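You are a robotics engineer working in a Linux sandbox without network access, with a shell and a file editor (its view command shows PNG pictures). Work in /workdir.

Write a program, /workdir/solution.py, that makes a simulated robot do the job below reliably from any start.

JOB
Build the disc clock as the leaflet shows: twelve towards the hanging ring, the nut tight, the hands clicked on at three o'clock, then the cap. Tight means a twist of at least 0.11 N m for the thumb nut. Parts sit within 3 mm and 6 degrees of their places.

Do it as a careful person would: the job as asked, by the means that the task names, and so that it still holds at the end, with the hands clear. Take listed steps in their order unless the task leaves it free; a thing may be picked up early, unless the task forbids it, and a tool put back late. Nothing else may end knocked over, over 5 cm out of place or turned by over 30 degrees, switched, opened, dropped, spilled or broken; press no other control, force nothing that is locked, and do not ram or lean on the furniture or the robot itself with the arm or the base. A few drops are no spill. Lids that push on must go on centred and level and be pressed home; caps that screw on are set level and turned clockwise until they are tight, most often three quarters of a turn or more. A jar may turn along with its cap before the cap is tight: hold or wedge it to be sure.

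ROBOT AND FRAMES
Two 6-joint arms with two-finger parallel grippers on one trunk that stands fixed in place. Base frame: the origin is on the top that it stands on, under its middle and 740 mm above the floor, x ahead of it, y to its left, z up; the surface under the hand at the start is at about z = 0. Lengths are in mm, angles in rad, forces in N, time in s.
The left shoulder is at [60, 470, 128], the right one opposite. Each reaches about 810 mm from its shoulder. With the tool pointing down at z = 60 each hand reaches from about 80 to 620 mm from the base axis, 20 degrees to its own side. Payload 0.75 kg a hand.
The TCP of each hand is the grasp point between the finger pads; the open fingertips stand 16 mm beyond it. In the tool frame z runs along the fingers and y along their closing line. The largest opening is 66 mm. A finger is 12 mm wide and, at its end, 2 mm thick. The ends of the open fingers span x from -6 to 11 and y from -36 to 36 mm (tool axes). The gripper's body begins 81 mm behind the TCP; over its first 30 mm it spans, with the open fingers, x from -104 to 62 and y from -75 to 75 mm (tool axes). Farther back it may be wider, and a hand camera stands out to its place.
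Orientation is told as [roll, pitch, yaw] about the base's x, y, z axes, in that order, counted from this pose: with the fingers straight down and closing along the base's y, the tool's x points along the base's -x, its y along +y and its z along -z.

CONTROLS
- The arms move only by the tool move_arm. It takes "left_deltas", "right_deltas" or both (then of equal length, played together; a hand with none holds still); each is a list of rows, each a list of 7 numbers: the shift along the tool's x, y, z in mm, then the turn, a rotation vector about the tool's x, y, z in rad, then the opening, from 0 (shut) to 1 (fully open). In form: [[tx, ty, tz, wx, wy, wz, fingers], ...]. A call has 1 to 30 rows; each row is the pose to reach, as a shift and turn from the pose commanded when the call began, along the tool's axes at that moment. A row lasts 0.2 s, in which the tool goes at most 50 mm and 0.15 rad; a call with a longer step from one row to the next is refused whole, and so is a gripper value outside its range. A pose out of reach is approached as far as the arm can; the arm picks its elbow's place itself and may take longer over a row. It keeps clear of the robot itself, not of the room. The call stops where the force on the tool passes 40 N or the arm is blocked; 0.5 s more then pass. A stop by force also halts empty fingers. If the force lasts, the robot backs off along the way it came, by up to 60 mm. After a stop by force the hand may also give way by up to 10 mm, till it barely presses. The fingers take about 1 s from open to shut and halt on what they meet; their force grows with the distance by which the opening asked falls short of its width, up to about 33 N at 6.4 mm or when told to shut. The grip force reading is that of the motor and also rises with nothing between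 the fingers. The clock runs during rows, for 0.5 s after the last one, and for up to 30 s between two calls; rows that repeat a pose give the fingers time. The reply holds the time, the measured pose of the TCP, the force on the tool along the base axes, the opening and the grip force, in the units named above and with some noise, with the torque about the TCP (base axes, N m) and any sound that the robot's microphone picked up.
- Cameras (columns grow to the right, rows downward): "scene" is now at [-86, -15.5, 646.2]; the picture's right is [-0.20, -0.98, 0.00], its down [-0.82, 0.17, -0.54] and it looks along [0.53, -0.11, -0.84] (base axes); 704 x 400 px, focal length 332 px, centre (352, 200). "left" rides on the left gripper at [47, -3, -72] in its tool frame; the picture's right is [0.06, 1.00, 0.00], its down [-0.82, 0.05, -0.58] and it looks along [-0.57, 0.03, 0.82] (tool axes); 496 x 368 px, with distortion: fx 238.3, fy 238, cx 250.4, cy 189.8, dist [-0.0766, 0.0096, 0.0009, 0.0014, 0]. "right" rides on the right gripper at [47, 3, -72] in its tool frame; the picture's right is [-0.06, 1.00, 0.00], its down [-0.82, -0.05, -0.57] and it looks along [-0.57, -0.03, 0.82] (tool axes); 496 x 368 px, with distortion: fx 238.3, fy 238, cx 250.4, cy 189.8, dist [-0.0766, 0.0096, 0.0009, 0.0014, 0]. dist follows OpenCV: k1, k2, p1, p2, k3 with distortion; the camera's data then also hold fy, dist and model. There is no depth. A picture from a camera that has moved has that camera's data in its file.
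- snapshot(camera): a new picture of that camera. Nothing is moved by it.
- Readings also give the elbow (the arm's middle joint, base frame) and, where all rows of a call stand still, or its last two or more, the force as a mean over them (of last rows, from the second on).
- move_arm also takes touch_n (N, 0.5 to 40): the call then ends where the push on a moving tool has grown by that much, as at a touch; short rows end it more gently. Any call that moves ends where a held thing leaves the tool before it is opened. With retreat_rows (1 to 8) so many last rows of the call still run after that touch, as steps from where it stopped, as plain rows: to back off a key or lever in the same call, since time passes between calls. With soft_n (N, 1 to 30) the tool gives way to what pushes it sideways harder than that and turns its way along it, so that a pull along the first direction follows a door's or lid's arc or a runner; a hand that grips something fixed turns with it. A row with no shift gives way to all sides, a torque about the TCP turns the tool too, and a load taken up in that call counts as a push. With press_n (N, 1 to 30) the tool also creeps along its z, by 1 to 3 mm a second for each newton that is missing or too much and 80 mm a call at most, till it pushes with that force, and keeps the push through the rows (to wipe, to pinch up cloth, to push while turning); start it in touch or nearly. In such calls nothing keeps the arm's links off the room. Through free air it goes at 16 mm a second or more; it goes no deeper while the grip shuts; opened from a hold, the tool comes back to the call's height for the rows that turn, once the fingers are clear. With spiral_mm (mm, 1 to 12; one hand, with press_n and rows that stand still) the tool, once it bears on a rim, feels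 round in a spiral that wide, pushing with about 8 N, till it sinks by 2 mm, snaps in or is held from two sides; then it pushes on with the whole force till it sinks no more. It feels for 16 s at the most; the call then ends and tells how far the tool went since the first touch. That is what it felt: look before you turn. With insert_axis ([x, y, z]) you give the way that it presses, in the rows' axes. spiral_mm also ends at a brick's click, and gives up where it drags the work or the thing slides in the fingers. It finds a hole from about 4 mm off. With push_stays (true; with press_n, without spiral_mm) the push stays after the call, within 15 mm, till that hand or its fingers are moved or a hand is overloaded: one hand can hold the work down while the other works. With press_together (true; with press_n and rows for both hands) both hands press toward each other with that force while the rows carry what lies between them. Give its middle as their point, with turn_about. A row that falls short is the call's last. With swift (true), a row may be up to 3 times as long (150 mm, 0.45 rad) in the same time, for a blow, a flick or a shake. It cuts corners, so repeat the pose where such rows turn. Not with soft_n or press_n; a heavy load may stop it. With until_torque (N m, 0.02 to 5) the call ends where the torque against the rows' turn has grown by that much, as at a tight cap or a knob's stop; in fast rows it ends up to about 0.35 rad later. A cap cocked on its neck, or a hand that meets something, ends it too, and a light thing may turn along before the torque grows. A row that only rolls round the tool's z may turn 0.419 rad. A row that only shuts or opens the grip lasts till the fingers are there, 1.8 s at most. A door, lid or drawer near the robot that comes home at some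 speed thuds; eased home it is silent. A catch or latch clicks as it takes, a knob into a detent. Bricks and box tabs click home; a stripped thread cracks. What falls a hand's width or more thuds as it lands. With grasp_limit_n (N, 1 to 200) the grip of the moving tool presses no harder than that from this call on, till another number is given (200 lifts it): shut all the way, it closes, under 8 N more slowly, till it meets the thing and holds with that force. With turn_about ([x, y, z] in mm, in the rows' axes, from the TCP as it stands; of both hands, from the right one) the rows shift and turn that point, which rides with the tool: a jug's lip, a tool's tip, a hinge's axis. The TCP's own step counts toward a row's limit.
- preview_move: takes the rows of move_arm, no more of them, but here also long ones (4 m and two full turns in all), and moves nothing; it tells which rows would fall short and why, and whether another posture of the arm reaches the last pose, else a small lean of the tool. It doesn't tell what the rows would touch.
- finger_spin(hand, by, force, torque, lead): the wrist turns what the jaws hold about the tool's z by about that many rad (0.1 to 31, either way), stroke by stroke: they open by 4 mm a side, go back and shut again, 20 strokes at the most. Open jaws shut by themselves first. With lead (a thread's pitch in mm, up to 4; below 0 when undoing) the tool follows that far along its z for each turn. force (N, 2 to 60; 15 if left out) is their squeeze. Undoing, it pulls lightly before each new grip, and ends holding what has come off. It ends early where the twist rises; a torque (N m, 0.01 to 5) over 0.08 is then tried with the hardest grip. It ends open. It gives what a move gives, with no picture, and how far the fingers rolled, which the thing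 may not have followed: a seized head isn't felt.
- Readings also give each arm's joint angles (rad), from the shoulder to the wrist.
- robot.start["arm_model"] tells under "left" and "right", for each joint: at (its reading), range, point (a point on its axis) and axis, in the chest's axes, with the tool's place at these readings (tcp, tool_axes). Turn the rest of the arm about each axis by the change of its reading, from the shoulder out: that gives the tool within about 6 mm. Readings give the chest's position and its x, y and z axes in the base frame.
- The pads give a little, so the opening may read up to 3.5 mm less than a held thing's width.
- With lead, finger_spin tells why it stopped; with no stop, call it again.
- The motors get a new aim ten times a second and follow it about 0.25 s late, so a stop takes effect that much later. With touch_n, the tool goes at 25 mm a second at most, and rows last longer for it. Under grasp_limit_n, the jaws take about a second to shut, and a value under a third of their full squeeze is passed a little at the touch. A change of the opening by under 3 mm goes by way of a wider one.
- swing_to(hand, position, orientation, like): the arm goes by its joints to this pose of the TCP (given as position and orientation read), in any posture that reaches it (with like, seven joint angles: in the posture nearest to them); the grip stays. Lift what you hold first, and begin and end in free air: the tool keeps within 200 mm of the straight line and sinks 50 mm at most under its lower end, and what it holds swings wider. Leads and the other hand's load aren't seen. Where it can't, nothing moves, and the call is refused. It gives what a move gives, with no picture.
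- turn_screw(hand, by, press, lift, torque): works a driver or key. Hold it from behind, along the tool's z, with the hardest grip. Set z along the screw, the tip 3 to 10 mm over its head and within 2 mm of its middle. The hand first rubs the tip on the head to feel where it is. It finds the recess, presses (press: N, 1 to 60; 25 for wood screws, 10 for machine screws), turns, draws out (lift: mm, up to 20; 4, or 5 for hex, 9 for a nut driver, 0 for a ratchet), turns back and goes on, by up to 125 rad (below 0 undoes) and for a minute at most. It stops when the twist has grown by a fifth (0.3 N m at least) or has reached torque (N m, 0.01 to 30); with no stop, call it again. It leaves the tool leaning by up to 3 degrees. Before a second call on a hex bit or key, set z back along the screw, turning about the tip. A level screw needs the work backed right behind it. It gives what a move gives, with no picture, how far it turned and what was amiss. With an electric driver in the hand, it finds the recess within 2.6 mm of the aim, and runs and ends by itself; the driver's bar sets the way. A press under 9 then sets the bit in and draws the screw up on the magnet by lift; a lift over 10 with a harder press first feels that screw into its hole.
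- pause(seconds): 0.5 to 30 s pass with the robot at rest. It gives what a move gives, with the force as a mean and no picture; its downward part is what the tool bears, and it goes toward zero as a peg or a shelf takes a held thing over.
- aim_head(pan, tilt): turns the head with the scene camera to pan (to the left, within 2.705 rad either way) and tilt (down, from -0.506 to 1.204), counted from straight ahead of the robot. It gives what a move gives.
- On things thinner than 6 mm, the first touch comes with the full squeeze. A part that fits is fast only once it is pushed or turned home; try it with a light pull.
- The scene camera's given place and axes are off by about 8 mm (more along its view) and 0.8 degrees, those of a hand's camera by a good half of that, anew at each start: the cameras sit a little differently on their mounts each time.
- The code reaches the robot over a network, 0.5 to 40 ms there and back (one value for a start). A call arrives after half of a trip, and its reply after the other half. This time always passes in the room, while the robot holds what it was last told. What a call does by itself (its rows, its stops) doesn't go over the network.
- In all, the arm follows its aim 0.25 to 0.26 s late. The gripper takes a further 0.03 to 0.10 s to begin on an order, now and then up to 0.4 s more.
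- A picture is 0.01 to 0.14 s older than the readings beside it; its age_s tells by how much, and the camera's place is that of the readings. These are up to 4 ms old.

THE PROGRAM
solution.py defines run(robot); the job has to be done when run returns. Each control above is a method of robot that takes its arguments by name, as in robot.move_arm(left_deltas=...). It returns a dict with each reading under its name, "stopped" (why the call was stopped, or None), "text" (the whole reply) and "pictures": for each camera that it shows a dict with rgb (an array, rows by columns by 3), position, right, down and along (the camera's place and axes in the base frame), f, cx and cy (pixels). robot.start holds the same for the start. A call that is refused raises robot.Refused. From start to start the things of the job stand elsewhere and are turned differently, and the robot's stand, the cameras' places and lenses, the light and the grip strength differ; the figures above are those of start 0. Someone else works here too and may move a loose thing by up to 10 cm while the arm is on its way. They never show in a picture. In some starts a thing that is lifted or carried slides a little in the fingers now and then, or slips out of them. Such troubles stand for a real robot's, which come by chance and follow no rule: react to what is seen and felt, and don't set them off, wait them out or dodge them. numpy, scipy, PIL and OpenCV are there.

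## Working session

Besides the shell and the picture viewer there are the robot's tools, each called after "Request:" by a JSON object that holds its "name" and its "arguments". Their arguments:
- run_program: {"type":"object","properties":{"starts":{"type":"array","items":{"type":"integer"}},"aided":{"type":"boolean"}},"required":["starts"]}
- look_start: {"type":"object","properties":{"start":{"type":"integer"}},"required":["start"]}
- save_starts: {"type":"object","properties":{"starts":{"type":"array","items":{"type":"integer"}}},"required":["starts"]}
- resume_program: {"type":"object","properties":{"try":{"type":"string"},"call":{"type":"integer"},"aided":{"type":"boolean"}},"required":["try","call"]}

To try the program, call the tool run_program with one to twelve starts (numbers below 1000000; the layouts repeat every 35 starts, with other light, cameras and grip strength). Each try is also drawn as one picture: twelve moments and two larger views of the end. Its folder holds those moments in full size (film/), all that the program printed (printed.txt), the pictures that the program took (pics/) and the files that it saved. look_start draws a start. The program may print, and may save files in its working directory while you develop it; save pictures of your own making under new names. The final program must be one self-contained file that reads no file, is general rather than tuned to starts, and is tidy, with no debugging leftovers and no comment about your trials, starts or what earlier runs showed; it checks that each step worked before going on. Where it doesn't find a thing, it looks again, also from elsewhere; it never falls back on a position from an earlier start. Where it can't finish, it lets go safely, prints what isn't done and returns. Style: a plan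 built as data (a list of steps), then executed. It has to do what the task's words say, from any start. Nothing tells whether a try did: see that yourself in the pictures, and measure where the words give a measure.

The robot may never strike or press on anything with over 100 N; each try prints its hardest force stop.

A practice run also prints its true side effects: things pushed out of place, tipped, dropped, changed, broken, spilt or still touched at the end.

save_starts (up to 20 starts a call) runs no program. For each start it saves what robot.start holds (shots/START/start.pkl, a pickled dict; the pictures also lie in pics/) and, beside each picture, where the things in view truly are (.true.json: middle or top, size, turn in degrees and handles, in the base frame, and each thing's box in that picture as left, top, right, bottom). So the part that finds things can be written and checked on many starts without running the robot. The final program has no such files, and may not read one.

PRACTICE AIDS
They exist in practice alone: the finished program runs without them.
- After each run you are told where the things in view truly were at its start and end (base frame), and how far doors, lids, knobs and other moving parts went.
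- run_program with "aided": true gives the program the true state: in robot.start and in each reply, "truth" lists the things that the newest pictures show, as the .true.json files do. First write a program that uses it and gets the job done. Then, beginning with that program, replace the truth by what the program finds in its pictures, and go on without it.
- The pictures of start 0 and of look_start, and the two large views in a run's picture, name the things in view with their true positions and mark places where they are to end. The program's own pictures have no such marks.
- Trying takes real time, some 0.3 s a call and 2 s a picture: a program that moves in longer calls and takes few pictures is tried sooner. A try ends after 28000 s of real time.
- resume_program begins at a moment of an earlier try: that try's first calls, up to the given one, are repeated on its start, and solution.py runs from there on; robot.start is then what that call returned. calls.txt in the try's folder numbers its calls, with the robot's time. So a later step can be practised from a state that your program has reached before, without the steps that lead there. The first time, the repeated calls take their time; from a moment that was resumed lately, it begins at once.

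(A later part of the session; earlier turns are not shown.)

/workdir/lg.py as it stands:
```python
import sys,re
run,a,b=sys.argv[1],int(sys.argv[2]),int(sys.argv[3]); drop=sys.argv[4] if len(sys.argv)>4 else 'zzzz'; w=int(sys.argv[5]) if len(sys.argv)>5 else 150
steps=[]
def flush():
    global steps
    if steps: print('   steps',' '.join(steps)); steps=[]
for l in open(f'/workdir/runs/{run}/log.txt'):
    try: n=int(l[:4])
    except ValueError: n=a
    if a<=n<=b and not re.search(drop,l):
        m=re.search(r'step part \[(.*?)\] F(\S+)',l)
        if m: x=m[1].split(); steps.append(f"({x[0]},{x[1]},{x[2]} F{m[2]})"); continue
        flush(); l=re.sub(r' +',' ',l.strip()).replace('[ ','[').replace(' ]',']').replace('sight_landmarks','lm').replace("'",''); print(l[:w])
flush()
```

Request:
{"name": "run_program", "arguments": {"starts": [174,175,176,177,178,179,180,181,182,183,184,185], "aided": true}}

```text
start 174: the program ran to its end; ended at 1012 s after 522 calls; force stops 0; side effects: none; picture: runs/048_start174/film.png
truly, at the start (base frame, mm): clock plaque middle [168.0, 46.0, 10.0], turned 7.0 degrees; rubber spacer middle [188.0, -324.0, 5.0], turned 20.0 degrees; painted dial middle [87.0, 265.0, 35.0], turned -37.0 degrees; brass washer middle [223.0, -260.0, 18.0], turned -90.0 degrees; clock movement middle [14.0, -251.0, 35.0], turned 170.0 degrees; thumb nut middle [125.0, -269.0, 14.0], turned -165.0 degrees; hour hand middle [88.0, -194.0, 21.0], turned -90.0 degrees; minute hand middle [97.0, -125.0, 21.0], turned -90.0 degrees; centre cap middle [150.0, -215.0, 15.0], turned -126.0 degrees; clock leaflet middle [386.0, 5.0, 133.0], turned -92.0 degrees; clock parts board middle [148.0, -185.0, 12.0], turned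 -90.0 degrees; dial rest middle [87.0, 265.0, 18.0], turned -62.0 degrees
truly, at the end (base frame, mm): clock plaque middle [143.0, 20.0, 10.0], turned -8.0 degrees; rubber spacer middle [141.0, 11.0, 34.0], turned 26.0 degrees; painted dial middle [141.0, 11.0, 42.0], turned -8.0 degrees; brass washer middle [142.0, 11.0, 39.0], turned 173.0 degrees; clock movement middle [142.0, 11.0, 43.0], turned 81.0 degrees; thumb nut middle [142.0, 11.0, 44.0], turned -52.0 degrees; hour hand middle [156.0, 8.0, 55.0], turned -9.0 degrees; minute hand middle [145.0, 34.0, 64.0], turned -8.0 degrees; centre cap middle [142.0, 11.0, 75.0], turned -179.0 degrees; clock parts board middle [148.0, -185.0, 12.0], turned -90.0 degrees; dial rest middle [86.0, 266.0, 18.0], turned -62.0 degrees; clock leaflet middle [386.0, 5.0, 133.0], turned -92.0 degrees; brush box middle [220.0, -723.0, 10.0], turned 1.0 degrees
let fall minute hand @423 u0.84 to [153.0, -9.0, 40.0] t8
OK 0@0 1@4 2@12 3@12 4@23 5@23 6@69 7@118 8@163 9@165 10@214 11@257 12@259 13@354 14@356 15@395 16@491 17@521 end@522 [] snaps 4 pops 0
['423:test drop'] real 1597 cpu 69

start 175: the program ran to its end; ended at 1349 s after 718 calls; force stops 0; side effects: none; picture: runs/048_start175/film.png
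truly, at the start (base frame, mm): clock plaque middle [211.0, -20.0, 10.0], turned -5.0 degrees; rubber spacer middle [219.0, -431.0, 5.0], turned -90.0 degrees; painted dial middle [150.0, 224.0, 35.0], turned -39.0 degrees; brass washer middle [273.0, -310.0, 18.0], turned -90.0 degrees; clock movement middle [364.0, -285.0, 31.0], turned -158.0 degrees; thumb nut middle [163.0, -303.0, 14.0], turned 6.0 degrees; hour hand middle [138.0, -244.0, 21.0], turned -90.0 degrees; minute hand middle [147.0, -175.0, 21.0], turned -90.0 degrees; centre cap middle [277.0, -234.0, 15.0], turned -91.0 degrees; clock leaflet middle [431.0, -10.0, 133.0], turned -91.0 degrees; dial rest middle [150.0, 224.0, 18.0], turned -64.0 degrees; clock parts board middle [198.0, -235.0, 12.0], turned -90.0 degrees
truly, at the end (base frame, mm): clock plaque middle [173.0, -37.0, 10.0], turned -12.0 degrees; rubber spacer middle [171.0, -45.0, 34.0], turned 83.0 degrees; painted dial middle [171.0, -46.0, 42.0], turned -12.0 degrees; brass washer middle [172.0, -46.0, 39.0], turned -9.0 degrees; clock movement middle [171.0, -46.0, 43.0], turned -12.0 degrees; thumb nut middle [171.0, -46.0, 44.0], turned 172.0 degrees; hour hand middle [185.0, -49.0, 55.0], turned -12.0 degrees; minute hand middle [177.0, -23.0, 64.0], turned -14.0 degrees; centre cap middle [171.0, -46.0, 75.0], turned -77.0 degrees; clock parts board middle [198.0, -239.0, 12.0], turned -90.0 degrees; dial rest middle [150.0, 224.0, 18.0], turned -64.0 degrees; clock leaflet middle [431.0, -10.0, 133.0], turned -91.0 degrees
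let fall hour hand @447 u0.33 to [149.0, -186.0, 29.0] t0
let fall minute hand @613 u0.86 to [188.0, -65.0, 40.0] t8
OK 0@0 1@4 2@12 3@12 4@23 5@23 6@89 7@182 8@227 9@240 10@293 11@333 12@335 13@428 14@430 15@587 16@684 17@717 end@718 [] snaps 5 pops 1
['37:the movement does not sit straight in the fingers', '107:the right arm was stopped (stopped in row 3 (right hand): the held thing left the tool; the commanded pose is now the measured one)', '127:the spacer does not sit straight in the fingers', '447:test drop', '532:the hour hand does not go on', '613:test drop'] real 2082 cpu 118

start 176: the program ran to its end; ended at 1676 s after 838 calls; force stops 0; side effects: ck hour is still touched; picture: runs/048_start176/film.png
truly, at the start (base frame, mm): clock plaque middle [161.0, 51.0, 10.0], turned -179.0 degrees; rubber spacer middle [81.0, -215.0, 10.0], turned -131.0 degrees; painted dial middle [174.0, 235.0, 35.0], turned -80.0 degrees; brass washer middle [273.0, -260.0, 18.0], turned -90.0 degrees; clock movement middle [386.0, -234.0, 31.0], turned -112.0 degrees; thumb nut middle [191.0, -286.0, 14.0], turned 46.0 degrees; hour hand middle [138.0, -194.0, 21.0], turned -90.0 degrees; minute hand middle [147.0, -125.0, 21.0], turned -90.0 degrees; centre cap middle [282.0, -167.0, 15.0], turned 162.0 degrees; clock leaflet middle [433.0, 48.0, 133.0], turned -92.0 degrees; clock parts board middle [198.0, -185.0, 12.0], turned -90.0 degrees; dial rest middle [174.0, 235.0, 18.0], turned -105.0 degrees
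truly, at the end (base frame, mm): clock plaque middle [163.0, 33.0, 10.0], turned -131.0 degrees; painted dial middle [155.0, 39.0, 42.0], turned -135.0 degrees; brass washer middle [156.0, 39.0, 39.0], turned -2.0 degrees; clock movement middle [156.0, 39.0, 43.0], turned 139.0 degrees; thumb nut middle [156.0, 39.0, 44.0], turned -111.0 degrees; hour hand middle [188.0, -238.0, 70.0], turned -28.0 degrees; minute hand middle [145.0, -135.0, 21.0], turned -89.0 degrees; centre cap middle [281.0, -173.0, 15.0], turned 164.0 degrees; clock parts board middle [197.0, -193.0, 12.0], turned -88.0 degrees; dial rest middle [175.0, 235.0, 18.0], turned -105.0 degrees; clock leaflet middle [433.0, 48.0, 133.0], turned -92.0 degrees
let fall hour hand @747 u0.30 to [165.0, -96.0, 13.0] t180
FAIL Trouble("the right arm was stopped (row 19 (row 19: the arm can't take that pose from this posture; short by 3.0 mm and 0.0 rad))") 0@0 1@4 2@11 3@11 4@22 5@22 6@92 7@163 8@206 9@213 10@262 11@301 12@303 13@612 14@728 838
['38:the movement does not sit straight in the fingers', '104:the spacer does not sit straight in the fingers', '724:the dial does not come to lie flat and straight', '747:test drop', '766:the right arm was stopped (row 26 (row 26: joint 4, 6 at its end (1 is at the shoulder); short by 7.0 mm and 0.052 rad))', "767:the right arm was stopped (row 7 (row 7: the arm can't take that pose from this posture; short by 9.0 mm and 0.0 rad))", "802:the right arm was stopped (row 1 (row 1: the arm can't take that pose from this posture; short by 6.0 mm and 0.035 rad))", '836:the right arm was stopped (row 23 (row 23: joint 4, 6 at its end (1 is at the shoulder); short by 7.0 mm and 0.052 rad))', "838:the right arm was stopped (row 19 (row 19: the arm can't take that pose from this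 posture; short by 3.0 mm and 0.0 rad))"] real 2307 cpu 77

start 177: the program ran to its end; ended at 1559 s after 599 calls; force stops 0; side effects: none; picture: runs/048_start177/film.png
truly, at the start (base frame, mm): clock plaque middle [156.0, 12.0, 10.0], turned -88.0 degrees; rubber spacer middle [61.0, -116.0, 5.0], turned 11.0 degrees; painted dial middle [166.0, 192.0, 35.0], turned -84.0 degrees; brass washer middle [215.0, -315.0, 18.0], turned -91.0 degrees; clock movement middle [221.0, -143.0, 40.0], turned 33.0 degrees; thumb nut middle [125.0, -270.0, 14.0], turned 130.0 degrees; hour hand middle [81.0, -248.0, 21.0], turned -91.0 degrees; minute hand middle [90.0, -179.0, 21.0], turned -91.0 degrees; centre cap middle [127.0, -229.0, 15.0], turned -25.0 degrees; clock parts board middle [141.0, -239.0, 12.0], turned -91.0 degrees; clock leaflet middle [389.0, -34.0, 133.0], turned -89.0 degrees
truly, at the end (base frame, mm): clock plaque middle [141.0, -24.0, 10.0], turned -120.0 degrees; rubber spacer middle [133.0, -19.0, 34.0], turned -22.0 degrees; painted dial middle [133.0, -18.0, 42.0], turned -119.0 degrees; brass washer middle [133.0, -19.0, 39.0], turned -50.0 degrees; clock movement middle [133.0, -19.0, 43.0], turned -30.0 degrees; thumb nut middle [133.0, -19.0, 44.0], turned -65.0 degrees; hour hand middle [35.0, -111.0, 6.0], turned -127.0 degrees; minute hand middle [90.0, -179.0, 21.0], turned -91.0 degrees; dial rest middle [167.0, 192.0, 18.0], turned -109.0 degrees; clock parts board middle [141.0, -239.0, 12.0], turned -91.0 degrees; clock leaflet middle [389.0, -34.0, 133.0], turned -89.0 degrees
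let fall hour hand @374 u0.64 to [35.0, -111.0, 6.0] t90
FAIL Trouble("the right arm was stopped (row 17 (row 17: the arm would meet the robot's body; short by 5.0 mm and 0.087 rad))") 0@0 1@4 2@11 3@11 4@22 5@22 6@66 7@111 8@159 9@166 10@213 11@257 12@259 13@355 14@357 599
['374:test drop', '422:there is no way for the right hand to [ 24. 109. 100.]', '464:there is no way for the right hand to [ 24. 107. 100.]', "510:the right arm was stopped (row 17 (row 17: the arm would meet the robot's body; short by 5.0 mm and 0.087 rad))", '553:there is no way for the right hand to [ 24. 107. 100.]', "599:the right arm was stopped (row 17 (row 17: the arm would meet the robot's body; short by 5.0 mm and 0.087 rad))"] real 2218 cpu 394

start 178: the program ran to its end; ended at 1019 s after 517 calls; force stops 0; side effects: none; picture: runs/048_start178/film.png
truly, at the start (base frame, mm): clock plaque middle [234.0, 45.0, 10.0], turned -167.0 degrees; rubber spacer middle [80.0, -297.0, 5.0], turned 105.0 degrees; painted dial middle [139.0, 279.0, 35.0], turned -35.0 degrees; brass washer middle [273.0, -260.0, 18.0], turned -90.0 degrees; clock movement middle [297.0, -176.0, 40.0], turned -7.0 degrees; thumb nut middle [177.0, -269.0, 14.0], turned 29.0 degrees; hour hand middle [138.0, -194.0, 21.0], turned -90.0 degrees; minute hand middle [147.0, -125.0, 21.0], turned -90.0 degrees; clock leaflet middle [438.0, 40.0, 133.0], turned -90.0 degrees; clock parts board middle [198.0, -185.0, 12.0], turned -90.0 degrees; dial rest middle [139.0, 279.0, 18.0], turned -60.0 degrees
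truly, at the end (base frame, mm): clock plaque middle [210.0, 21.0, 10.0], turned 172.0 degrees; rubber spacer middle [210.0, 30.0, 34.0], turned 117.0 degrees; painted dial middle [210.0, 30.0, 42.0], turned 173.0 degrees; brass washer middle [211.0, 29.0, 39.0], turned -17.0 degrees; clock movement middle [211.0, 29.0, 43.0], turned -8.0 degrees; thumb nut middle [211.0, 29.0, 44.0], turned 144.0 degrees; hour hand middle [197.0, 31.0, 55.0], turned 173.0 degrees; minute hand middle [194.0, -55.0, 10.0], turned -99.0 degrees; centre cap middle [217.0, -173.0, 15.0], turned -120.0 degrees; clock parts board middle [199.0, -184.0, 12.0], turned -90.0 degrees; dial rest middle [139.0, 280.0, 18.0], turned -60.0 degrees; clock leaflet middle [438.0, 40.0, 133.0], turned -90.0 degrees
let fall minute hand @483 u0.42 to [194.0, -55.0, 10.0] t12
FAIL Trouble('the minute hand lies where the fingers have no room') 0@0 1@4 2@12 3@12 4@23 5@23 6@68 7@179 8@223 9@225 10@275 11@315 12@317 13@414 14@416 15@457 517
['82:the right arm was stopped (stopped in row 7 (right hand): the held thing left the tool; the commanded pose is now the measured one)', '94:the spacer does not sit straight in the fingers', '122:the fingers did not get hold of the spacer', '483:test drop', '489:the minute hand lies where the fingers have no room', '496:the minute hand lies where the fingers have no room', '503:the minute hand lies where the fingers have no room', '510:the minute hand lies where the fingers have no room', '517:the minute hand lies where the fingers have no room'] real 1538 cpu 105

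start 179: the program ran to its end; ended at 1233 s after 601 calls; force stops 0; side effects: none; picture: runs/048_start179/film.png
truly, at the start (base frame, mm): clock plaque middle [177.0, 36.0, 10.0], turned -79.0 degrees; rubber spacer middle [31.0, -138.0, 5.0], turned -83.0 degrees; painted dial middle [212.0, 232.0, 35.0], turned -70.0 degrees; brass washer middle [273.0, -260.0, 18.0], turned -90.0 degrees; clock movement middle [65.0, -214.0, 35.0], turned 179.0 degrees; thumb nut middle [160.0, -246.0, 14.0], turned -160.0 degrees; hour hand middle [138.0, -194.0, 21.0], turned -90.0 degrees; minute hand middle [147.0, -125.0, 21.0], turned -90.0 degrees; centre cap middle [175.0, -210.0, 15.0], turned 10.0 degrees; clock leaflet middle [437.0, 15.0, 133.0], turned -95.0 degrees; dial rest middle [212.0, 232.0, 18.0], turned -95.0 degrees; clock parts board middle [198.0, -185.0, 12.0], turned -90.0 degrees
truly, at the end (base frame, mm): clock plaque middle [168.0, 3.0, 10.0], turned -96.0 degrees; rubber spacer middle [159.0, 4.0, 34.0], turned 16.0 degrees; painted dial middle [159.0, 4.0, 42.0], turned -95.0 degrees; brass washer middle [159.0, 5.0, 39.0], turned -176.0 degrees; clock movement middle [159.0, 4.0, 43.0], turned 174.0 degrees; thumb nut middle [159.0, 4.0, 44.0], turned -107.0 degrees; hour hand middle [157.0, -10.0, 55.0], turned -96.0 degrees; minute hand middle [182.0, 3.0, 64.0], turned -94.0 degrees; centre cap middle [159.0, 4.0, 75.0], turned 6.0 degrees; clock parts board middle [198.0, -187.0, 12.0], turned -89.0 degrees; dial rest middle [209.0, 231.0, 18.0], turned -95.0 degrees; clock leaflet middle [437.0, 15.0, 133.0], turned -95.0 degrees; brush box middle [270.0, -723.0, 10.0], turned 1.0 degrees
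let fall hour hand @377 u0.84 to [157.0, -32.0, 45.0] t10
let fall minute hand @442 u0.81 to [168.0, -15.0, 54.0] t36
OK 0@0 1@4 2@12 3@12 4@23 5@23 6@68 7@114 8@161 9@168 10@217 11@256 12@258 13@356 14@358 15@424 16@556 17@600 end@601 [] snaps 4 pops 0
['377:test drop', '442:test drop', '477:the minute hand is no longer where it was seen', '498:the minute hand does not sit straight in the fingers', '501:the right arm was stopped (stopped in row 12 (right hand): the held thing left the tool; the commanded pose is now the measured one)'] real 1872 cpu 153

start 180: the program ran to its end; ended at 890 s after 463 calls; force stops 0; side effects: ck hour is still touched; picture: runs/048_start180/film.png
truly, at the start (base frame, mm): clock plaque middle [205.0, 35.0, 10.0], turned 104.0 degrees; rubber spacer middle [318.0, -207.0, 9.0], turned -130.0 degrees; painted dial middle [198.0, 274.0, 35.0], turned -44.0 degrees; brass washer middle [273.0, -260.0, 18.0], turned -90.0 degrees; clock movement middle [405.0, -303.0, 31.0], turned 79.0 degrees; thumb nut middle [200.0, -275.0, 14.0], turned -49.0 degrees; hour hand middle [138.0, -194.0, 21.0], turned -90.0 degrees; minute hand middle [147.0, -125.0, 21.0], turned -90.0 degrees; centre cap middle [276.0, -161.0, 15.0], turned 104.0 degrees; clock leaflet middle [435.0, 105.0, 133.0], turned -90.0 degrees; clock parts board middle [198.0, -185.0, 12.0], turned -90.0 degrees; dial rest middle [198.0, 274.0, 18.0], turned -69.0 degrees
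truly, at the end (base frame, mm): clock plaque middle [179.0, 17.0, 10.0], turned 86.0 degrees; rubber spacer middle [187.0, 17.0, 34.0], turned -102.0 degrees; painted dial middle [187.0, 16.0, 42.0], turned 85.0 degrees; brass washer middle [188.0, 16.0, 39.0], turned -67.0 degrees; clock movement middle [188.0, 17.0, 43.0], turned 176.0 degrees; thumb nut middle [188.0, 17.0, 44.0], turned 40.0 degrees; hour hand middle [231.0, -218.0, 94.0], turned 146.0 degrees; minute hand middle [147.0, -125.0, 21.0], turned -90.0 degrees; centre cap middle [276.0, -161.0, 15.0], turned 104.0 degrees; clock parts board middle [198.0, -185.0, 12.0], turned -90.0 degrees; dial rest middle [198.0, 274.0, 18.0], turned -69.0 degrees; clock leaflet middle [435.0, 105.0, 133.0], turned -90.0 degrees
let fall hour hand @419 u0.94 to [182.0, -8.0, 44.0] t90
FAIL Trouble('the right arm was stopped (row 25 (row 25: joint 4 at its end (1 is at the shoulder); short by 6.0 mm and 0.035 rad))') 0@0 1@4 2@11 3@11 4@21 5@21 6@59 7@136 8@184 9@186 10@233 11@283 12@285 13@397 14@399 463
['72:the spacer does not sit straight in the fingers', '419:test drop', '435:the fingers did not get hold of the hour hand', '459:the right arm was stopped (row 10 (row 10: joint 4 at its end (1 is at the shoulder); short by 6.0 mm and 0.035 rad))', "461:the right arm was stopped (row 19 (row 19: the arm can't take that pose from this posture; short by 14.0 mm and 0.052 rad))", "462:the right arm was stopped (row 6 (row 6: the arm can't take that pose from this posture; short by 12.0 mm and 0.052 rad))", '463:the right arm was stopped (row 25 (row 25: joint 4 at its end (1 is at the shoulder); short by 6.0 mm and 0.035 rad))'] real 1313 cpu 55

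start 181: the program ran to its end; ended at 1294 s after 680 calls; force stops 0; side effects: none; picture: runs/048_start181/film.png
truly, at the start (base frame, mm): clock plaque middle [219.0, 54.0, 10.0], turned -77.0 degrees; rubber spacer middle [54.0, -179.0, 5.0], turned 48.0 degrees; painted dial middle [149.0, 254.0, 35.0], turned -91.0 degrees; brass washer middle [273.0, -260.0, 18.0], turned -90.0 degrees; clock movement middle [337.0, -292.0, 31.0], turned 177.0 degrees; thumb nut middle [222.0, -287.0, 14.0], turned -113.0 degrees; hour hand middle [138.0, -194.0, 21.0], turned -90.0 degrees; minute hand middle [147.0, -125.0, 21.0], turned -90.0 degrees; centre cap middle [158.0, -259.0, 15.0], turned 66.0 degrees; clock leaflet middle [438.0, 40.0, 133.0], turned -90.0 degrees; clock parts board middle [198.0, -185.0, 12.0], turned -90.0 degrees; dial rest middle [149.0, 254.0, 18.0], turned -116.0 degrees; brush box middle [270.0, -723.0, 10.0], turned 1.0 degrees
truly, at the end (base frame, mm): clock plaque middle [204.0, 37.0, 10.0], turned -107.0 degrees; rubber spacer middle [195.0, 39.0, 34.0], turned -45.0 degrees; painted dial middle [195.0, 40.0, 42.0], turned -107.0 degrees; clock movement middle [196.0, 39.0, 43.0], turned -17.0 degrees; thumb nut middle [196.0, 39.0, 44.0], turned -101.0 degrees; hour hand middle [192.0, 25.0, 55.0], turned -106.0 degrees; minute hand middle [218.0, 32.0, 64.0], turned -107.0 degrees; centre cap middle [196.0, 39.0, 75.0], turned 1.0 degrees; clock parts board middle [180.0, -178.0, 12.0], turned -93.0 degrees; dial rest middle [149.0, 254.0, 18.0], turned -116.0 degrees; clock leaflet middle [438.0, 40.0, 133.0], turned -90.0 degrees; brush box middle [270.0, -723.0, 10.0], turned 1.0 degrees
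let fall hour hand @390 u0.61 to [169.0, -67.0, 6.0] t5
let fall minute hand @461 u0.52 to [191.0, -72.0, 4.0] t180
OK 0@0 1@4 2@12 3@12 4@23 5@23 6@72 7@113 8@158 9@165 10@221 11@258 12@260 13@369 14@371 15@444 16@645 17@679 end@680 [] snaps 4 pops 0
['38:the right arm was stopped (stopped in row 12 (right hand): the held thing left the tool; the commanded pose is now the measured one)', '390:test drop', '461:test drop'] real 1971 cpu 118

start 182: the program ran to its end; ended at 1264 s after 604 calls; force stops 0; side effects: none; picture: runs/048_start182/film.png
truly, at the start (base frame, mm): clock plaque middle [158.0, 44.0, 10.0], turned -172.0 degrees; rubber spacer middle [299.0, 0.0, 5.0], turned 26.0 degrees; painted dial middle [149.0, 252.0, 35.0], turned -69.0 degrees; brass washer middle [278.0, -262.0, 18.0], turned -91.0 degrees; clock movement middle [76.0, -279.0, 36.0], turned -19.0 degrees; thumb nut middle [194.0, -260.0, 14.0], turned -55.0 degrees; hour hand middle [144.0, -195.0, 21.0], turned -91.0 degrees; minute hand middle [153.0, -126.0, 21.0], turned -91.0 degrees; centre cap middle [236.0, -225.0, 15.0], turned 154.0 degrees; clock leaflet middle [439.0, 21.0, 133.0], turned -91.0 degrees; clock parts board middle [204.0, -186.0, 12.0], turned -91.0 degrees; dial rest middle [149.0, 252.0, 18.0], turned -94.0 degrees; brush box middle [270.0, -723.0, 10.0], turned 1.0 degrees
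truly, at the end (base frame, mm): clock plaque middle [142.0, 7.0, 10.0], turned 171.0 degrees; rubber spacer middle [143.0, 16.0, 34.0], turned -120.0 degrees; painted dial middle [143.0, 16.0, 42.0], turned 172.0 degrees; clock movement middle [143.0, 16.0, 43.0], turned -9.0 degrees; thumb nut middle [143.0, 16.0, 44.0], turned 84.0 degrees; hour hand middle [129.0, 18.0, 55.0], turned 171.0 degrees; minute hand middle [140.0, -7.0, 64.0], turned 171.0 degrees; centre cap middle [143.0, 16.0, 75.0], turned 176.0 degrees; clock parts board middle [204.0, -186.0, 12.0], turned -91.0 degrees; dial rest middle [147.0, 252.0, 18.0], turned -94.0 degrees; clock leaflet middle [439.0, 21.0, 133.0], turned -91.0 degrees; brush box middle [270.0, -723.0, 10.0], turned 1.0 degrees
let fall minute hand @450 u0.38 to [158.0, -65.0, 17.0] t5
OK 0@0 1@4 2@12 3@12 4@23 5@23 6@102 7@149 8@193 9@195 10@243 11@286 12@288 13@386 14@388 15@431 16@559 17@603 end@604 [] snaps 5 pops 1
['57:the movement slipped out of the fingers', '450:test drop', '460:the minute hand lies where the fingers have no room', '485:the fingers did not get hold of the minute hand', '494:the minute hand lies where the fingers have no room', '516:the right arm was stopped (stopped in row 9 (right hand): the held thing left the tool; the commanded pose is now the measured one)'] real 1933 cpu 193

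start 183: the program ran to its end; ended at 1134 s after 621 calls; force stops 0; side effects: none; picture: runs/048_start183/film.png
truly, at the start (base frame, mm): clock plaque middle [181.0, 34.0, 10.0], turned -84.0 degrees; rubber spacer middle [367.0, -266.0, 5.0], turned 79.0 degrees; painted dial middle [139.0, 235.0, 35.0], turned -38.0 degrees; brass washer middle [273.0, -260.0, 18.0], turned -90.0 degrees; clock movement middle [281.0, -113.0, 40.0], turned -108.0 degrees; thumb nut middle [188.0, -267.0, 14.0], turned 28.0 degrees; hour hand middle [138.0, -194.0, 21.0], turned -90.0 degrees; minute hand middle [147.0, -125.0, 21.0], turned -90.0 degrees; centre cap middle [203.0, -161.0, 15.0], turned -122.0 degrees; clock leaflet middle [438.0, 40.0, 133.0], turned -90.0 degrees; clock parts board middle [198.0, -185.0, 12.0], turned -90.0 degrees; dial rest middle [139.0, 235.0, 18.0], turned -63.0 degrees
truly, at the end (base frame, mm): clock plaque middle [161.0, -5.0, 10.0], turned -104.0 degrees; rubber spacer middle [153.0, -3.0, 34.0], turned -163.0 degrees; painted dial middle [153.0, -2.0, 42.0], turned -108.0 degrees; brass washer middle [152.0, -3.0, 39.0], turned -39.0 degrees; clock movement middle [152.0, -3.0, 43.0], turned -104.0 degrees; thumb nut middle [152.0, -3.0, 44.0], turned 160.0 degrees; hour hand middle [148.0, -16.0, 55.0], turned -106.0 degrees; minute hand middle [175.0, -10.0, 64.0], turned -108.0 degrees; centre cap middle [152.0, -3.0, 75.0], turned -93.0 degrees; clock parts board middle [196.0, -199.0, 12.0], turned -90.0 degrees; dial rest middle [139.0, 236.0, 18.0], turned -63.0 degrees; clock leaflet middle [438.0, 40.0, 133.0], turned -90.0 degrees; brush box middle [270.0, -723.0, 10.0], turned 1.0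 degrees
let fall hour hand @443 u0.45 to [145.0, -123.0, 19.0] t17
OK 0@0 1@4 2@12 3@12 4@23 5@23 6@64 7@110 8@153 9@155 10@204 11@243 12@245 13@424 14@426 15@515 16@576 17@620 end@621 [] snaps 6 pops 2
['443:test drop', '461:the hour hand does not sit straight in the fingers'] real 1793 cpu 65

start 184: the program ran to its end; ended at 1195 s after 606 calls; force stops 0; side effects: none; picture: runs/048_start184/film.png
truly, at the start (base frame, mm): clock plaque middle [154.0, 47.0, 10.0], turned 6.0 degrees; rubber spacer middle [135.0, -278.0, 14.0], turned -46.0 degrees; painted dial middle [172.0, 260.0, 35.0], turned -65.0 degrees; brass washer middle [273.0, -260.0, 18.0], turned -90.0 degrees; clock movement middle [380.0, -283.0, 31.0], turned 104.0 degrees; thumb nut middle [230.0, -253.0, 14.0], turned -58.0 degrees; hour hand middle [138.0, -194.0, 21.0], turned -90.0 degrees; minute hand middle [147.0, -125.0, 21.0], turned -90.0 degrees; centre cap middle [276.0, -169.0, 15.0], turned 81.0 degrees; clock leaflet middle [440.0, 4.0, 133.0], turned -89.0 degrees; clock parts board middle [198.0, -185.0, 12.0], turned -90.0 degrees; dial rest middle [172.0, 260.0, 18.0], turned -90.0 degrees
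truly, at the end (base frame, mm): clock plaque middle [174.0, -25.0, 14.0], turned -6.0 degrees; rubber spacer middle [173.0, -32.0, 39.0], turned 46.0 degrees; painted dial middle [172.0, -31.0, 47.0], turned -6.0 degrees; brass washer middle [172.0, -31.0, 44.0], turned -7.0 degrees; clock movement middle [173.0, -31.0, 48.0], turned 174.0 degrees; thumb nut middle [173.0, -31.0, 49.0], turned 159.0 degrees; hour hand middle [182.0, -219.0, 13.0], turned -89.0 degrees; minute hand middle [146.0, -125.0, 21.0], turned -90.0 degrees; centre cap middle [275.0, -169.0, 15.0], turned 81.0 degrees; clock parts board middle [197.0, -185.0, 12.0], turned -90.0 degrees; dial rest middle [169.0, 258.0, 18.0], turned -90.0 degrees; clock leaflet middle [440.0, 4.0, 133.0], turned -89.0 degrees
let fall hour hand @364 u0.79 to [144.0, -30.0, 46.0] t12
FAIL Trouble('the right arm was stopped (stopped in row 12 (right hand): the held thing left the tool; the commanded pose is now the measured one)') 0@0 1@4 2@12 3@12 4@23 5@23 6@66 7@112 8@157 9@159 10@206 11@244 12@246 13@343 14@345 606
['364:test drop', '450:the hour hand does not go on', '490:the hour hand cannot be brought over its place', '531:the hour hand cannot be brought over its place', '573:the hour hand cannot be brought over its place', '606:the right arm was stopped (stopped in row 12 (right hand): the held thing left the tool; the commanded pose is now the measured one)'] real 1812 cpu 99

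start 185: the program ran to its end; ended at 862 s after 496 calls; force stops 0; side effects: none; picture: runs/048_start185/film.png
truly, at the start (base frame, mm): clock plaque middle [183.0, 46.0, 10.0], turned -85.0 degrees; rubber spacer middle [290.0, -142.0, 14.0], turned 19.0 degrees; painted dial middle [194.0, 238.0, 35.0], turned -50.0 degrees; brass washer middle [270.0, -264.0, 18.0], turned -97.0 degrees; clock movement middle [131.0, -265.0, 40.0], turned -77.0 degrees; thumb nut middle [201.0, -244.0, 14.0], turned -132.0 degrees; hour hand middle [144.0, -182.0, 21.0], turned -97.0 degrees; minute hand middle [161.0, -114.0, 21.0], turned -97.0 degrees; clock leaflet middle [443.0, 39.0, 133.0], turned -91.0 degrees; dial rest middle [194.0, 238.0, 18.0], turned -75.0 degrees; clock parts board middle [205.0, -180.0, 12.0], turned -97.0 degrees
truly, at the end (base frame, mm): clock plaque middle [170.0, 23.0, 10.0], turned -101.0 degrees; rubber spacer middle [161.0, 25.0, 34.0], turned -66.0 degrees; painted dial middle [161.0, 24.0, 42.0], turned -99.0 degrees; brass washer middle [162.0, 24.0, 39.0], turned -151.0 degrees; clock movement middle [162.0, 25.0, 43.0], turned -11.0 degrees; thumb nut middle [162.0, 25.0, 44.0], turned -134.0 degrees; hour hand middle [159.0, 11.0, 55.0], turned -100.0 degrees; minute hand middle [185.0, 20.0, 64.0], turned -100.0 degrees; centre cap middle [162.0, 25.0, 75.0], turned -99.0 degrees; clock parts board middle [205.0, -181.0, 12.0], turned -97.0 degrees; dial rest middle [192.0, 236.0, 18.0], turned -75.0 degrees; clock leaflet middle [443.0, 39.0, 133.0], turned -91.0 degrees; brush box middle [270.0, -723.0, 10.0], turned 1.0 degrees
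let fall hour hand @382 u0.79 to [166.0, -25.0, 42.0] t0
OK 0@0 1@4 2@12 3@12 4@23 5@23 6@69 7@116 8@158 9@172 10@222 11@265 12@267 13@362 14@364 15@431 16@464 17@495 end@496 [] snaps 4 pops 0
['382:test drop'] real 1246 cpu 36
```

```bash
cd /workdir && python3 lg.py 048_start176 303 730 'sight_landmarks|fit |travel|land|push|search|go err|come_down' 170 | head -190
```

```text
303 inspect dial [-0.3 0.1 0.1] y0.8 t0.4 <[156. 58. 37.] y-86 t0> <[156. 57. 0.] y-90 t0>
303 ===== 12 screw the nut tight
312 grip 0 (16,) tip [-0.5 -0.6 46.] F0.1 T0.00 w22.7
314 roll 4.75 tip [-0.3 -1.4 45.] F2.9 T0.05 w22.7 J5 2.337 lag 0.75
316 grip 34.5 tip [-1.3 -1.2 45.1] F-0.5 T0.00 w34.7
317 roll -4.69 tip [-0.7 0.7 47.8] F0.5 T-0.01 w34.7 J5 -2.349 lag -0.07
320 grip 0 (16,) tip [-0.6 -2.1 44.] F-0.0 T-0.01 w22.7
322 roll 4.75 tip [-0.3 -3.3 43.] F2.8 T0.09 w22.7 J5 2.338 lag 0.56
324 grip 34.5 tip [-0.9 -3.1 45.] F-1.2 T0.04 w34.7
325 roll -4.69 tip [-0.8 -2.3 45.1] F0.0 T-0.04 w34.7 J5 -2.340 lag -0.73
328 grip 0 (16,) tip [-0.7 -0.7 44.8] F-0.1 T-0.01 w22.7
330 roll 4.75 tip [-0.7 -2. 43.4] F4.3 T0.06 w22.7 J5 2.343 lag 0.38
332 grip 34.5 tip [-0.9 -2.2 45.7] F-0.7 T0.03 w34.7
333 roll -4.69 tip [-0.2 -0.1 45.6] F-0.3 T-0.08 w34.7 J5 -2.344 lag -0.39
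336 grip 0 (16,) tip [-0.8 -0.7 44.3] F-0.3 T-0.04 w22.7
338 roll 4.75 tip [-0.8 -2.7 43.2] F6.9 T0.09 w22.7 J5 2.340 lag 0.73
340 grip 34.5 tip [-1. -3.7 44.] F-0.8 T0.00 w34.7
341 roll -4.69 tip [-0.9 -2.8 44.2] F-0.1 T-0.11 w34.7 J5 -2.336 lag -0.76
344 grip 0 (16,) tip [-1.3 -1. 44.4] F-0.1 T-0.06 w22.7
346 roll 4.75 tip [-0.2 -3.2 43.2] F3.1 T0.08 w22.7 J5 2.337 lag 0.73
348 grip 34.5 tip [-0.9 -2.4 45.] F-1.1 T-0.01 w34.7
349 roll -4.69 tip [-0.5 -1.3 45.] F0.3 T-0.07 w34.7 J5 -2.347 lag -0.31
352 grip 0 (16,) tip [0.1 -0.9 45.2] F-0.1 T-0.03 w22.7
354 roll 4.75 tip [0.8 -2.4 44.] F4.0 T0.10 w22.7 J5 2.339 lag 0.60
356 grip 34.5 tip [-0.4 -2.7 44.3] F-0.8 T-0.01 w34.7
357 roll -4.69 tip [0.3 -2.6 45.2] F0.3 T-0.03 w34.7 J5 -2.344 lag -0.33
360 grip 0 (16,) tip [0.2 -1.1 43.9] F0.0 T-0.02 w22.7
362 roll 4.76 tip [0. -2.4 42.9] F1.9 T0.07 w22.7 J5 2.345 lag 0.34
364 grip 34.5 tip [0.1 -3.7 43.2] F-1.1 T0.05 w34.6
365 roll -4.69 tip [-0.1 -2.5 43.2] F-0.1 T-0.06 w34.6 J5 -2.339 lag -0.60
368 grip 0 (16,) tip [-2.1 -2.1 44.2] F-0.1 T-0.05 w22.7
370 !! stopped in row 3 (right hand): the torque grew by the amount asked; the commanded pose is now the measured one
370 roll 4.75 tip [-2.1 -2.2 43.8] F0.0 T-0.12 w22.8 J5 -2.274 lag 0.00
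371 grip 33.8 tip [-2.5 -2.1 43.8] F-0.2 T-0.02 w33.7
381 grip 0 (200,) tip [-0.9 2.6 43.9] F-0.3 T-0.02 w23.0
383 roll 0.60 tip [0.5 2.3 42.7] F5.2 T0.18 w23.0 J5 0.238 lag 0.82
383 twist_nut 0.2 False before: nut -46 dial 3 tip [0.5 2.3 42.7] F5.2 T0.18 w23.0
385 grip 34.0 tip [-0.3 2.8 42.9] F-0.6 T-0.02 w34.0
394 grip 0 (200,) tip [-0.1 2.5 44.1] F0.5 T0.01 w22.7
396 roll 0.60 tip [1.4 2. 42.9] F4.7 T0.17 w22.8 J5 0.246 lag 0.49
396 twist_nut 0.2 False before: nut -56 dial 1 tip [1.4 2. 42.9] F4.7 T0.17 w22.8
398 grip 33.8 tip [1.3 1.8 43.] F-0.2 T0.02 w33.7
408 grip 0 (200,) tip [0.1 2.4 43.7] F-0.1 T0.03 w22.5
410 roll 0.60 tip [1. 1. 42.3] F3.6 T0.10 w22.5 J5 0.245 lag 0.38
410 twist_nut 0.18 False before: nut -59 dial 0 tip [1. 1. 42.3] F3.6 T0.10 w22.5
412 grip 33.5 tip [0. 1. 42.5] F-0.5 T0.02 w33.5
423 grip 0 (200,) tip [-1. 3.6 44.1] F0.1 T-0.04 w22.5
425 !! stopped in row 6 (right hand): the torque grew by the amount asked; the commanded pose is now the measured one
425 roll 0.60 tip [-0.7 3.3 43.8] F-0.1 T-0.05 w22.5 J5 -0.205 lag 0.00
425 twist_nut 0.17 True before: nut -60 dial 0 tip [-0.7 3.3 43.8] F-0.1 T-0.05 w22.5
427 grip 34.5 tip [-0. 3.2 43.8] F-0.2 T-0.07 w34.6
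428 roll -2.14 tip [-0.6 2.9 43.8] F-0.2 T-0.01 w34.6 J5 -2.346 lag -0.13
431 grip 0 (16,) tip [-0.2 -1. 42.4] F-0.2 T0.01 w22.7
433 !! stopped in row 2 (right hand): the torque grew by the amount asked; the commanded pose is now the measured one
433 roll 4.76 tip [0. -1.1 42.] F0.7 T-0.05 w22.8 J5 -2.336 lag 0.00
434 grip 33.8 tip [0.8 -1.4 42.] F-0.1 T-0.04 w33.6
444 grip 0 (200,) tip [-1.2 0.7 42.9] F-0.2 T-0.05 w22.7
446 roll 0.60 tip [-0.9 -0.9 42.2] F2.9 T0.12 w23.0 J5 0.241 lag 0.42
446 twist_nut 0.2 False before: nut -61 dial -1 tip [-0.9 -0.9 42.2] F2.9 T0.12 w23.0
447 grip 34.0 tip [-1. -0.9 42.1] F1.2 T0.06 w33.9
456 grip 0 (200,) tip [-0.9 3.3 43.8] F0.2 T0.02 w23.0
458 roll 0.60 tip [0.1 1.4 42.6] F2.5 T0.18 w23.0 J5 0.240 lag 0.49
458 twist_nut 0.2 False before: nut -62 dial -1 tip [0.1 1.4 42.6] F2.5 T0.18 w23.0
459 grip 34.0 tip [-0. 1.2 42.5] F1.3 T0.04 w34.0
470 grip 0 (200,) tip [-1.1 2.5 45.4] F-0.0 T0.02 w22.7
472 roll 0.60 tip [1.5 1.9 44.5] F4.7 T0.20 w22.8 J5 0.239 lag 0.70
472 twist_nut 0.18 False before: nut -64 dial -3 tip [1.5 1.9 44.5] F4.7 T0.20 w22.8
474 grip 33.8 tip [1.5 2. 44.5] F-0.6 T0.01 w33.7
483 grip 0 (200,) tip [-0.2 1.2 42.2] F0.4 T0.04 w22.5
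485 !! stopped in row 19 (right hand): the torque grew by the amount asked; the commanded pose is now the measured one
485 roll 0.60 tip [-0.1 -0.6 41.] F0.1 T0.04 w22.5 J5 0.163 lag 0.00
485 twist_nut 0.17 False before: nut -64 dial -2 tip [-0.1 -0.6 41.] F0.1 T0.04 w22.5
487 grip 34.5 tip [-0.5 -0.6 41.] F-0.0 T-0.02 w34.4
488 roll -2.51 tip [0.1 -0.7 40.9] F0.2 T-0.05 w34.4 J5 -2.350 lag 0.03
491 grip 0 (16,) tip [-1.1 -1.1 42.2] F-0.2 T-0.01 w23.0
493 !! stopped in row 3 (right hand): the torque grew by the amount asked; the commanded pose is now the measured one
493 roll 4.75 tip [-3.4 -0.7 41.1] F-0.6 T-0.01 w23.0 J5 -1.916 lag 0.00
494 grip 34.0 tip [-3.5 -0.7 41.1] F0.1 T-0.04 w33.7
506 grip 0 (200,) tip [-0.2 1.6 41.6] F0.2 T0.02 w22.5
508 roll 0.60 tip [1. 0.4 40.9] F5.8 T0.16 w22.7 J5 0.240 lag 0.70
508 twist_nut 0.2 False before: nut -65 dial -4 tip [1. 0.4 40.9] F5.8 T0.16 w22.7
510 grip 33.7 tip [0.5 -0.3 40.9] F-0.8 T-0.03 w33.7
519 grip 0 (200,) tip [0. 3.4 43.5] F-0.2 T-0.02 w22.5
521 roll 0.60 tip [1.8 3. 42.3] F4.8 T0.14 w22.5 J5 0.244 lag 0.49
521 twist_nut 0.2 False before: nut -67 dial -4 tip [1.8 3. 42.3] F4.8 T0.14 w22.5
523 grip 33.5 tip [2.3 3.3 42.3] F-0.3 T0.00 w33.6
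532 grip 0 (200,) tip [0.4 2.6 42.8] F1.1 T-0.01 w22.5
534 roll 0.60 tip [1.7 1.9 41.4] F6.0 T0.19 w22.5 J5 0.244 lag 0.55
534 twist_nut 0.18 False before: nut -68 dial -5 tip [1.7 1.9 41.4] F6.0 T0.19 w22.5
536 grip 33.5 tip [2.3 3.1 41.6] F-0.3 T0.00 w33.6
545 grip 0 (200,) tip [-0.4 2.3 43.9] F0.2 T-0.01 w22.5
547 !! stopped in row 4 (right hand): the torque grew by the amount asked; the commanded pose is now the measured one
547 roll 0.60 tip [-0.2 2.1 43.8] F0.6 T-0.06 w22.5 J5 -0.261 lag 0.00
547 twist_nut 0.17 True before: nut -70 dial -6 tip [-0.2 2.1 43.8] F0.6 T-0.06 w22.5
549 grip 34.5 tip [-0.4 2.1 43.8] F0.0 T-0.02 w34.6
550 roll -2.09 tip [0.1 1.9 43.8] F-0.2 T-0.04 w34.6 J5 -2.342 lag -0.43
553 grip 0 (16,) tip [-0.6 -0.2 43.] F-0.1 T-0.02 w22.7
555 !! stopped in row 2 (right hand): the torque grew by the amount asked; the commanded pose is now the measured one
555 roll 4.76 tip [-0.5 -0.3 42.5] F-0.8 T-0.09 w22.8 J5 -2.360 lag 0.00
556 grip 33.8 tip [-0.8 -0.3 42.5] F-0.0 T-0.05 w33.7
567 grip 0 (200,) tip [-0.7 3.5 44.9] F-0.1 T-0.01 w22.5
569 roll 0.60 tip [1.8 3.2 44.] F4.7 T0.15 w22.5 J5 0.235 lag 0.69
569 twist_nut 0.2 False before: nut -69 dial -5 tip [1.8 3.2 44.] F4.7 T0.15 w22.5
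571 grip 33.5 tip [1.5 4.5 44.7] F-0.5 T-0.04 w33.5
583 grip 0 (200,) tip [-1.5 2.4 42.9] F-0.2 T-0.08 w22.5
585 roll 0.60 tip [0. 1.6 42.] F3.9 T0.06 w22.5 J5 0.243 lag 0.43
585 twist_nut 0.2 False before: nut -71 dial -6 tip [0. 1.6 42.] F3.9 T0.06 w22.5
587 grip 33.5 tip [-0.9 1.3 42.2] F-0.8 T-0.02 w33.6
596 grip 0 (200,) tip [-1.1 3.3 43.7] F-0.3 T-0.02 w22.8
598 !! stopped in row 9 (right hand): the torque grew by the amount asked; the commanded pose is now the measured one
598 roll 0.60 tip [-0.4 2.7 43.4] F-0.8 T-0.05 w22.5 J5 -0.122 lag 0.00
598 twist_nut 0.18 True before: nut -71 dial -6 tip [-0.4 2.7 43.4] F-0.8 T-0.05 w22.5
599 grip 33.5 tip [-0.7 2.7 43.4] F0.1 T-0.01 w33.6
608 grip 0 (200,) tip [-0.3 1.7 43.2] F0.0 T0.00 w23.0
610 !! stopped in row 10 (right hand): the torque grew by the amount asked; the commanded pose is now the measured one
610 roll 0.60 tip [-0.1 0.8 42.6] F-0.1 T-0.03 w22.5 J5 -0.108 lag 0.00
610 twist_nut 0.17 True before: nut -72 dial -6 tip [-0.1 0.8 42.6] F-0.1 T-0.03 w22.5
611 grip 33.5 tip [-0.3 0.9 42.6] F-0.2 T-0.03 w33.6
612 ===== 13 see that the dial has stayed straight
614 inspect dial [-0.6 0. -0.4] y-9.9 t0.5 <[133. 16. 37.] y-130 t0> <[132.9 15.5 0.] y-123 t0>
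622 grip 0 (200,) tip [2.1 -0.3 42.5] F0.1 T-0.01 w22.5
624 roll -2.00 tip [1.7 -1.8 40.4] F3.1 T-0.16 w23.0 J5 -1.047 lag -0.29
626 grip 34.0 tip [2.3 -2.1 40.5] F-0.9 T0.02 w34.0
632 inspect dial [-0.6 -0.6 -0.2] y-9.3 t0.5 <[136. 13. 37.] y-63 t0> <[136.2 12.6 0.] y-58 t0>
632 turn_dial >
639 grip 0 (16,) tip [169.9 -27.6 42.4] F0.1 T0.00 w10.1
640 grip 21.1 tip [170.3 -29.2 42.2] F-0.5 T0.01 w21.1
643 inspect dial [-0.7 -0.4 -0.] y-8.7 t0.5 <[139. 18. 37.] y-61 t0> <[139.8 17.4 0.] y-55 t0>
643 turn_dial >
650 grip 0 (16,) tip [175.5 -26.3 42.3] F-0.1 T-0.05 w10.1
651 grip 21.1 tip [175.5 -26.3 42.3] F-0.1 T-0.04 w21.1
654 inspect dial [-0.6 -0.5 -0.3] y-8.5 t0.3 <[142. 20. 37.] y-59 t0> <[141.6 19.2 0.] y-53 t0>
654 turn_dial >
661 grip 0 (16,) tip [179.5 -20.9 41.8] F-0.0 T0.02 w10.1
662 grip 21.1 tip [179.6 -22. 41.8] F-0.4 T-0.01 w21.1
665 inspect dial [-0.7 -0.5 -0.3] y-8.5 t0.4 <[144. 24. 37.] y-57 t0> <[144.3 23. 0.] y-51 t0>
665 turn_dial >
674 grip 0 (16,) tip [182.7 -16.5 42.4] F-0.3 T0.02 w10.1
675 grip 21.1 tip [182.8 -16.2 42.4] F-0.4 T-0.01 w21.1
678 inspect dial [-0.6 -0.5 -0.2] y-8.1 t0.3 <[147. 26. 37.] y-54 t0> <[147.1 25.8 0.] y-49 t0>
678 turn_dial >
685 grip 0 (16,) tip [186.8 -12. 42.5] F0.0 T0.02 w10.1
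686 grip 21.1 tip [186.9 -12.9 42.3] F-0.2 T0.01 w21.1
689 inspect dial [-0.6 -0.4 -0.2] y-7.8 t0.3 <[149. 30. 37.] y-52 t0> <[148.9 28.6 0.] y-47 t0>
689 turn_dial >
699 grip 0 (16,) tip [190.5 -5.4 38.4] F-0.1 T0.04 w10.4
700 grip 21.4 tip [190.5 -5.3 38.5] F-0.3 T0.02 w21.3
703 inspect dial [-0.7 -0.5 -0.3] y-7.5 t0.4 <[152. 34. 37.] y-49 t0> <[151.6 33.4 0.] y-45 t0>
703 turn_dial >
711 grip 0 (16,) tip [195.2 -2.9 41.1] F0.1 T0.02 w10.2
712 grip 21.2 tip [195.1 -2.8 41.1] F0.0 T0.03 w21.1
715 inspect dial [-0.6 -0.7 -0.2] y-7.6 t0.5 <[154. 36. 37.] y-47 t0> <[153.4 36.1 0.] y-43 t0>
715 turn_dial >
722 grip 0 (16,) tip [199.3 0.5 42.6] F-0.1 T-0.01 w10.1
723 grip 21.1 tip [199.1 1.2 42.9] F-0.6 T0.01 w21.1
724 TROUBLE the dial does not come to lie flat and straight
728 inspect dial [-0.4 -0.6 -0.3] y-7.3 t0.1 <[155. 39. 37.] y-45 t0> <[156.2 38.9 0.] y-41 t0>
728 ===== 14 click the hour hand on at three
730 locate hour hand [140.1 -190.6 16.9] y-89.3 t0.1 <[137.5 -189.5 17.] y-88 t0> probe 1.00
730 pick_up > hour hand
File "/workdir/devrun.py", line 132, in main
if t: raise t
^^^^^^^
File "/workdir/lib.py", line 2126, in perform
builder.recover()
~~~~~~~~~~~~~~~^^
File "/workdir/lib.py", line 1835, in recover
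self.lay_down(arm)
~~~~~~~~~~~~~^^^^^
File "/workdir/devrun.py", line 35, in g
try: r=f(self,*a,**k)
~^^^^^^^^^^^^^
File "/workdir/lib.py", line 1751, in lay_down
picture = self.view(arm, home, CARRY, roll=arm.joints[5])
File "/workdir/lib.py", line 1360, in view
self.approach(arm, spot, height, roll, back)
~~~~~~~~~~~~~^^^^^^^^^^^^^^^^^^^^^^^^^^^^^^^
File "/workdir/lib.py", line 1357, in approach
~~~~~~~~~~~^^^^^^^^^^^^^^^^^^^^^^^^^^^^^^^^^^^^^^^^^^^^^^^^^^^^^^^^^^^^^^^^^^^^^^^^^^^^^^^^^^^^^^^^^^^^^
File "/workdir/devrun.py", line 35, in g
try: r=f(self,*a,**k)
~^^^^^^^^^^^^^
arm.follow(best[1], hold=3)
~~~~~~~~~~^^^^^^^^^^^^^^^^^
File "/workdir/lib.py", line 875, in follow
raise Trouble(f"the {self.side} arm was stopped ({stopped})")
lib.Trouble: the right arm was stopped (row 19 (row 19: the arm cant take that pose from this posture; short by 3.0 mm and 0.0 rad))
```

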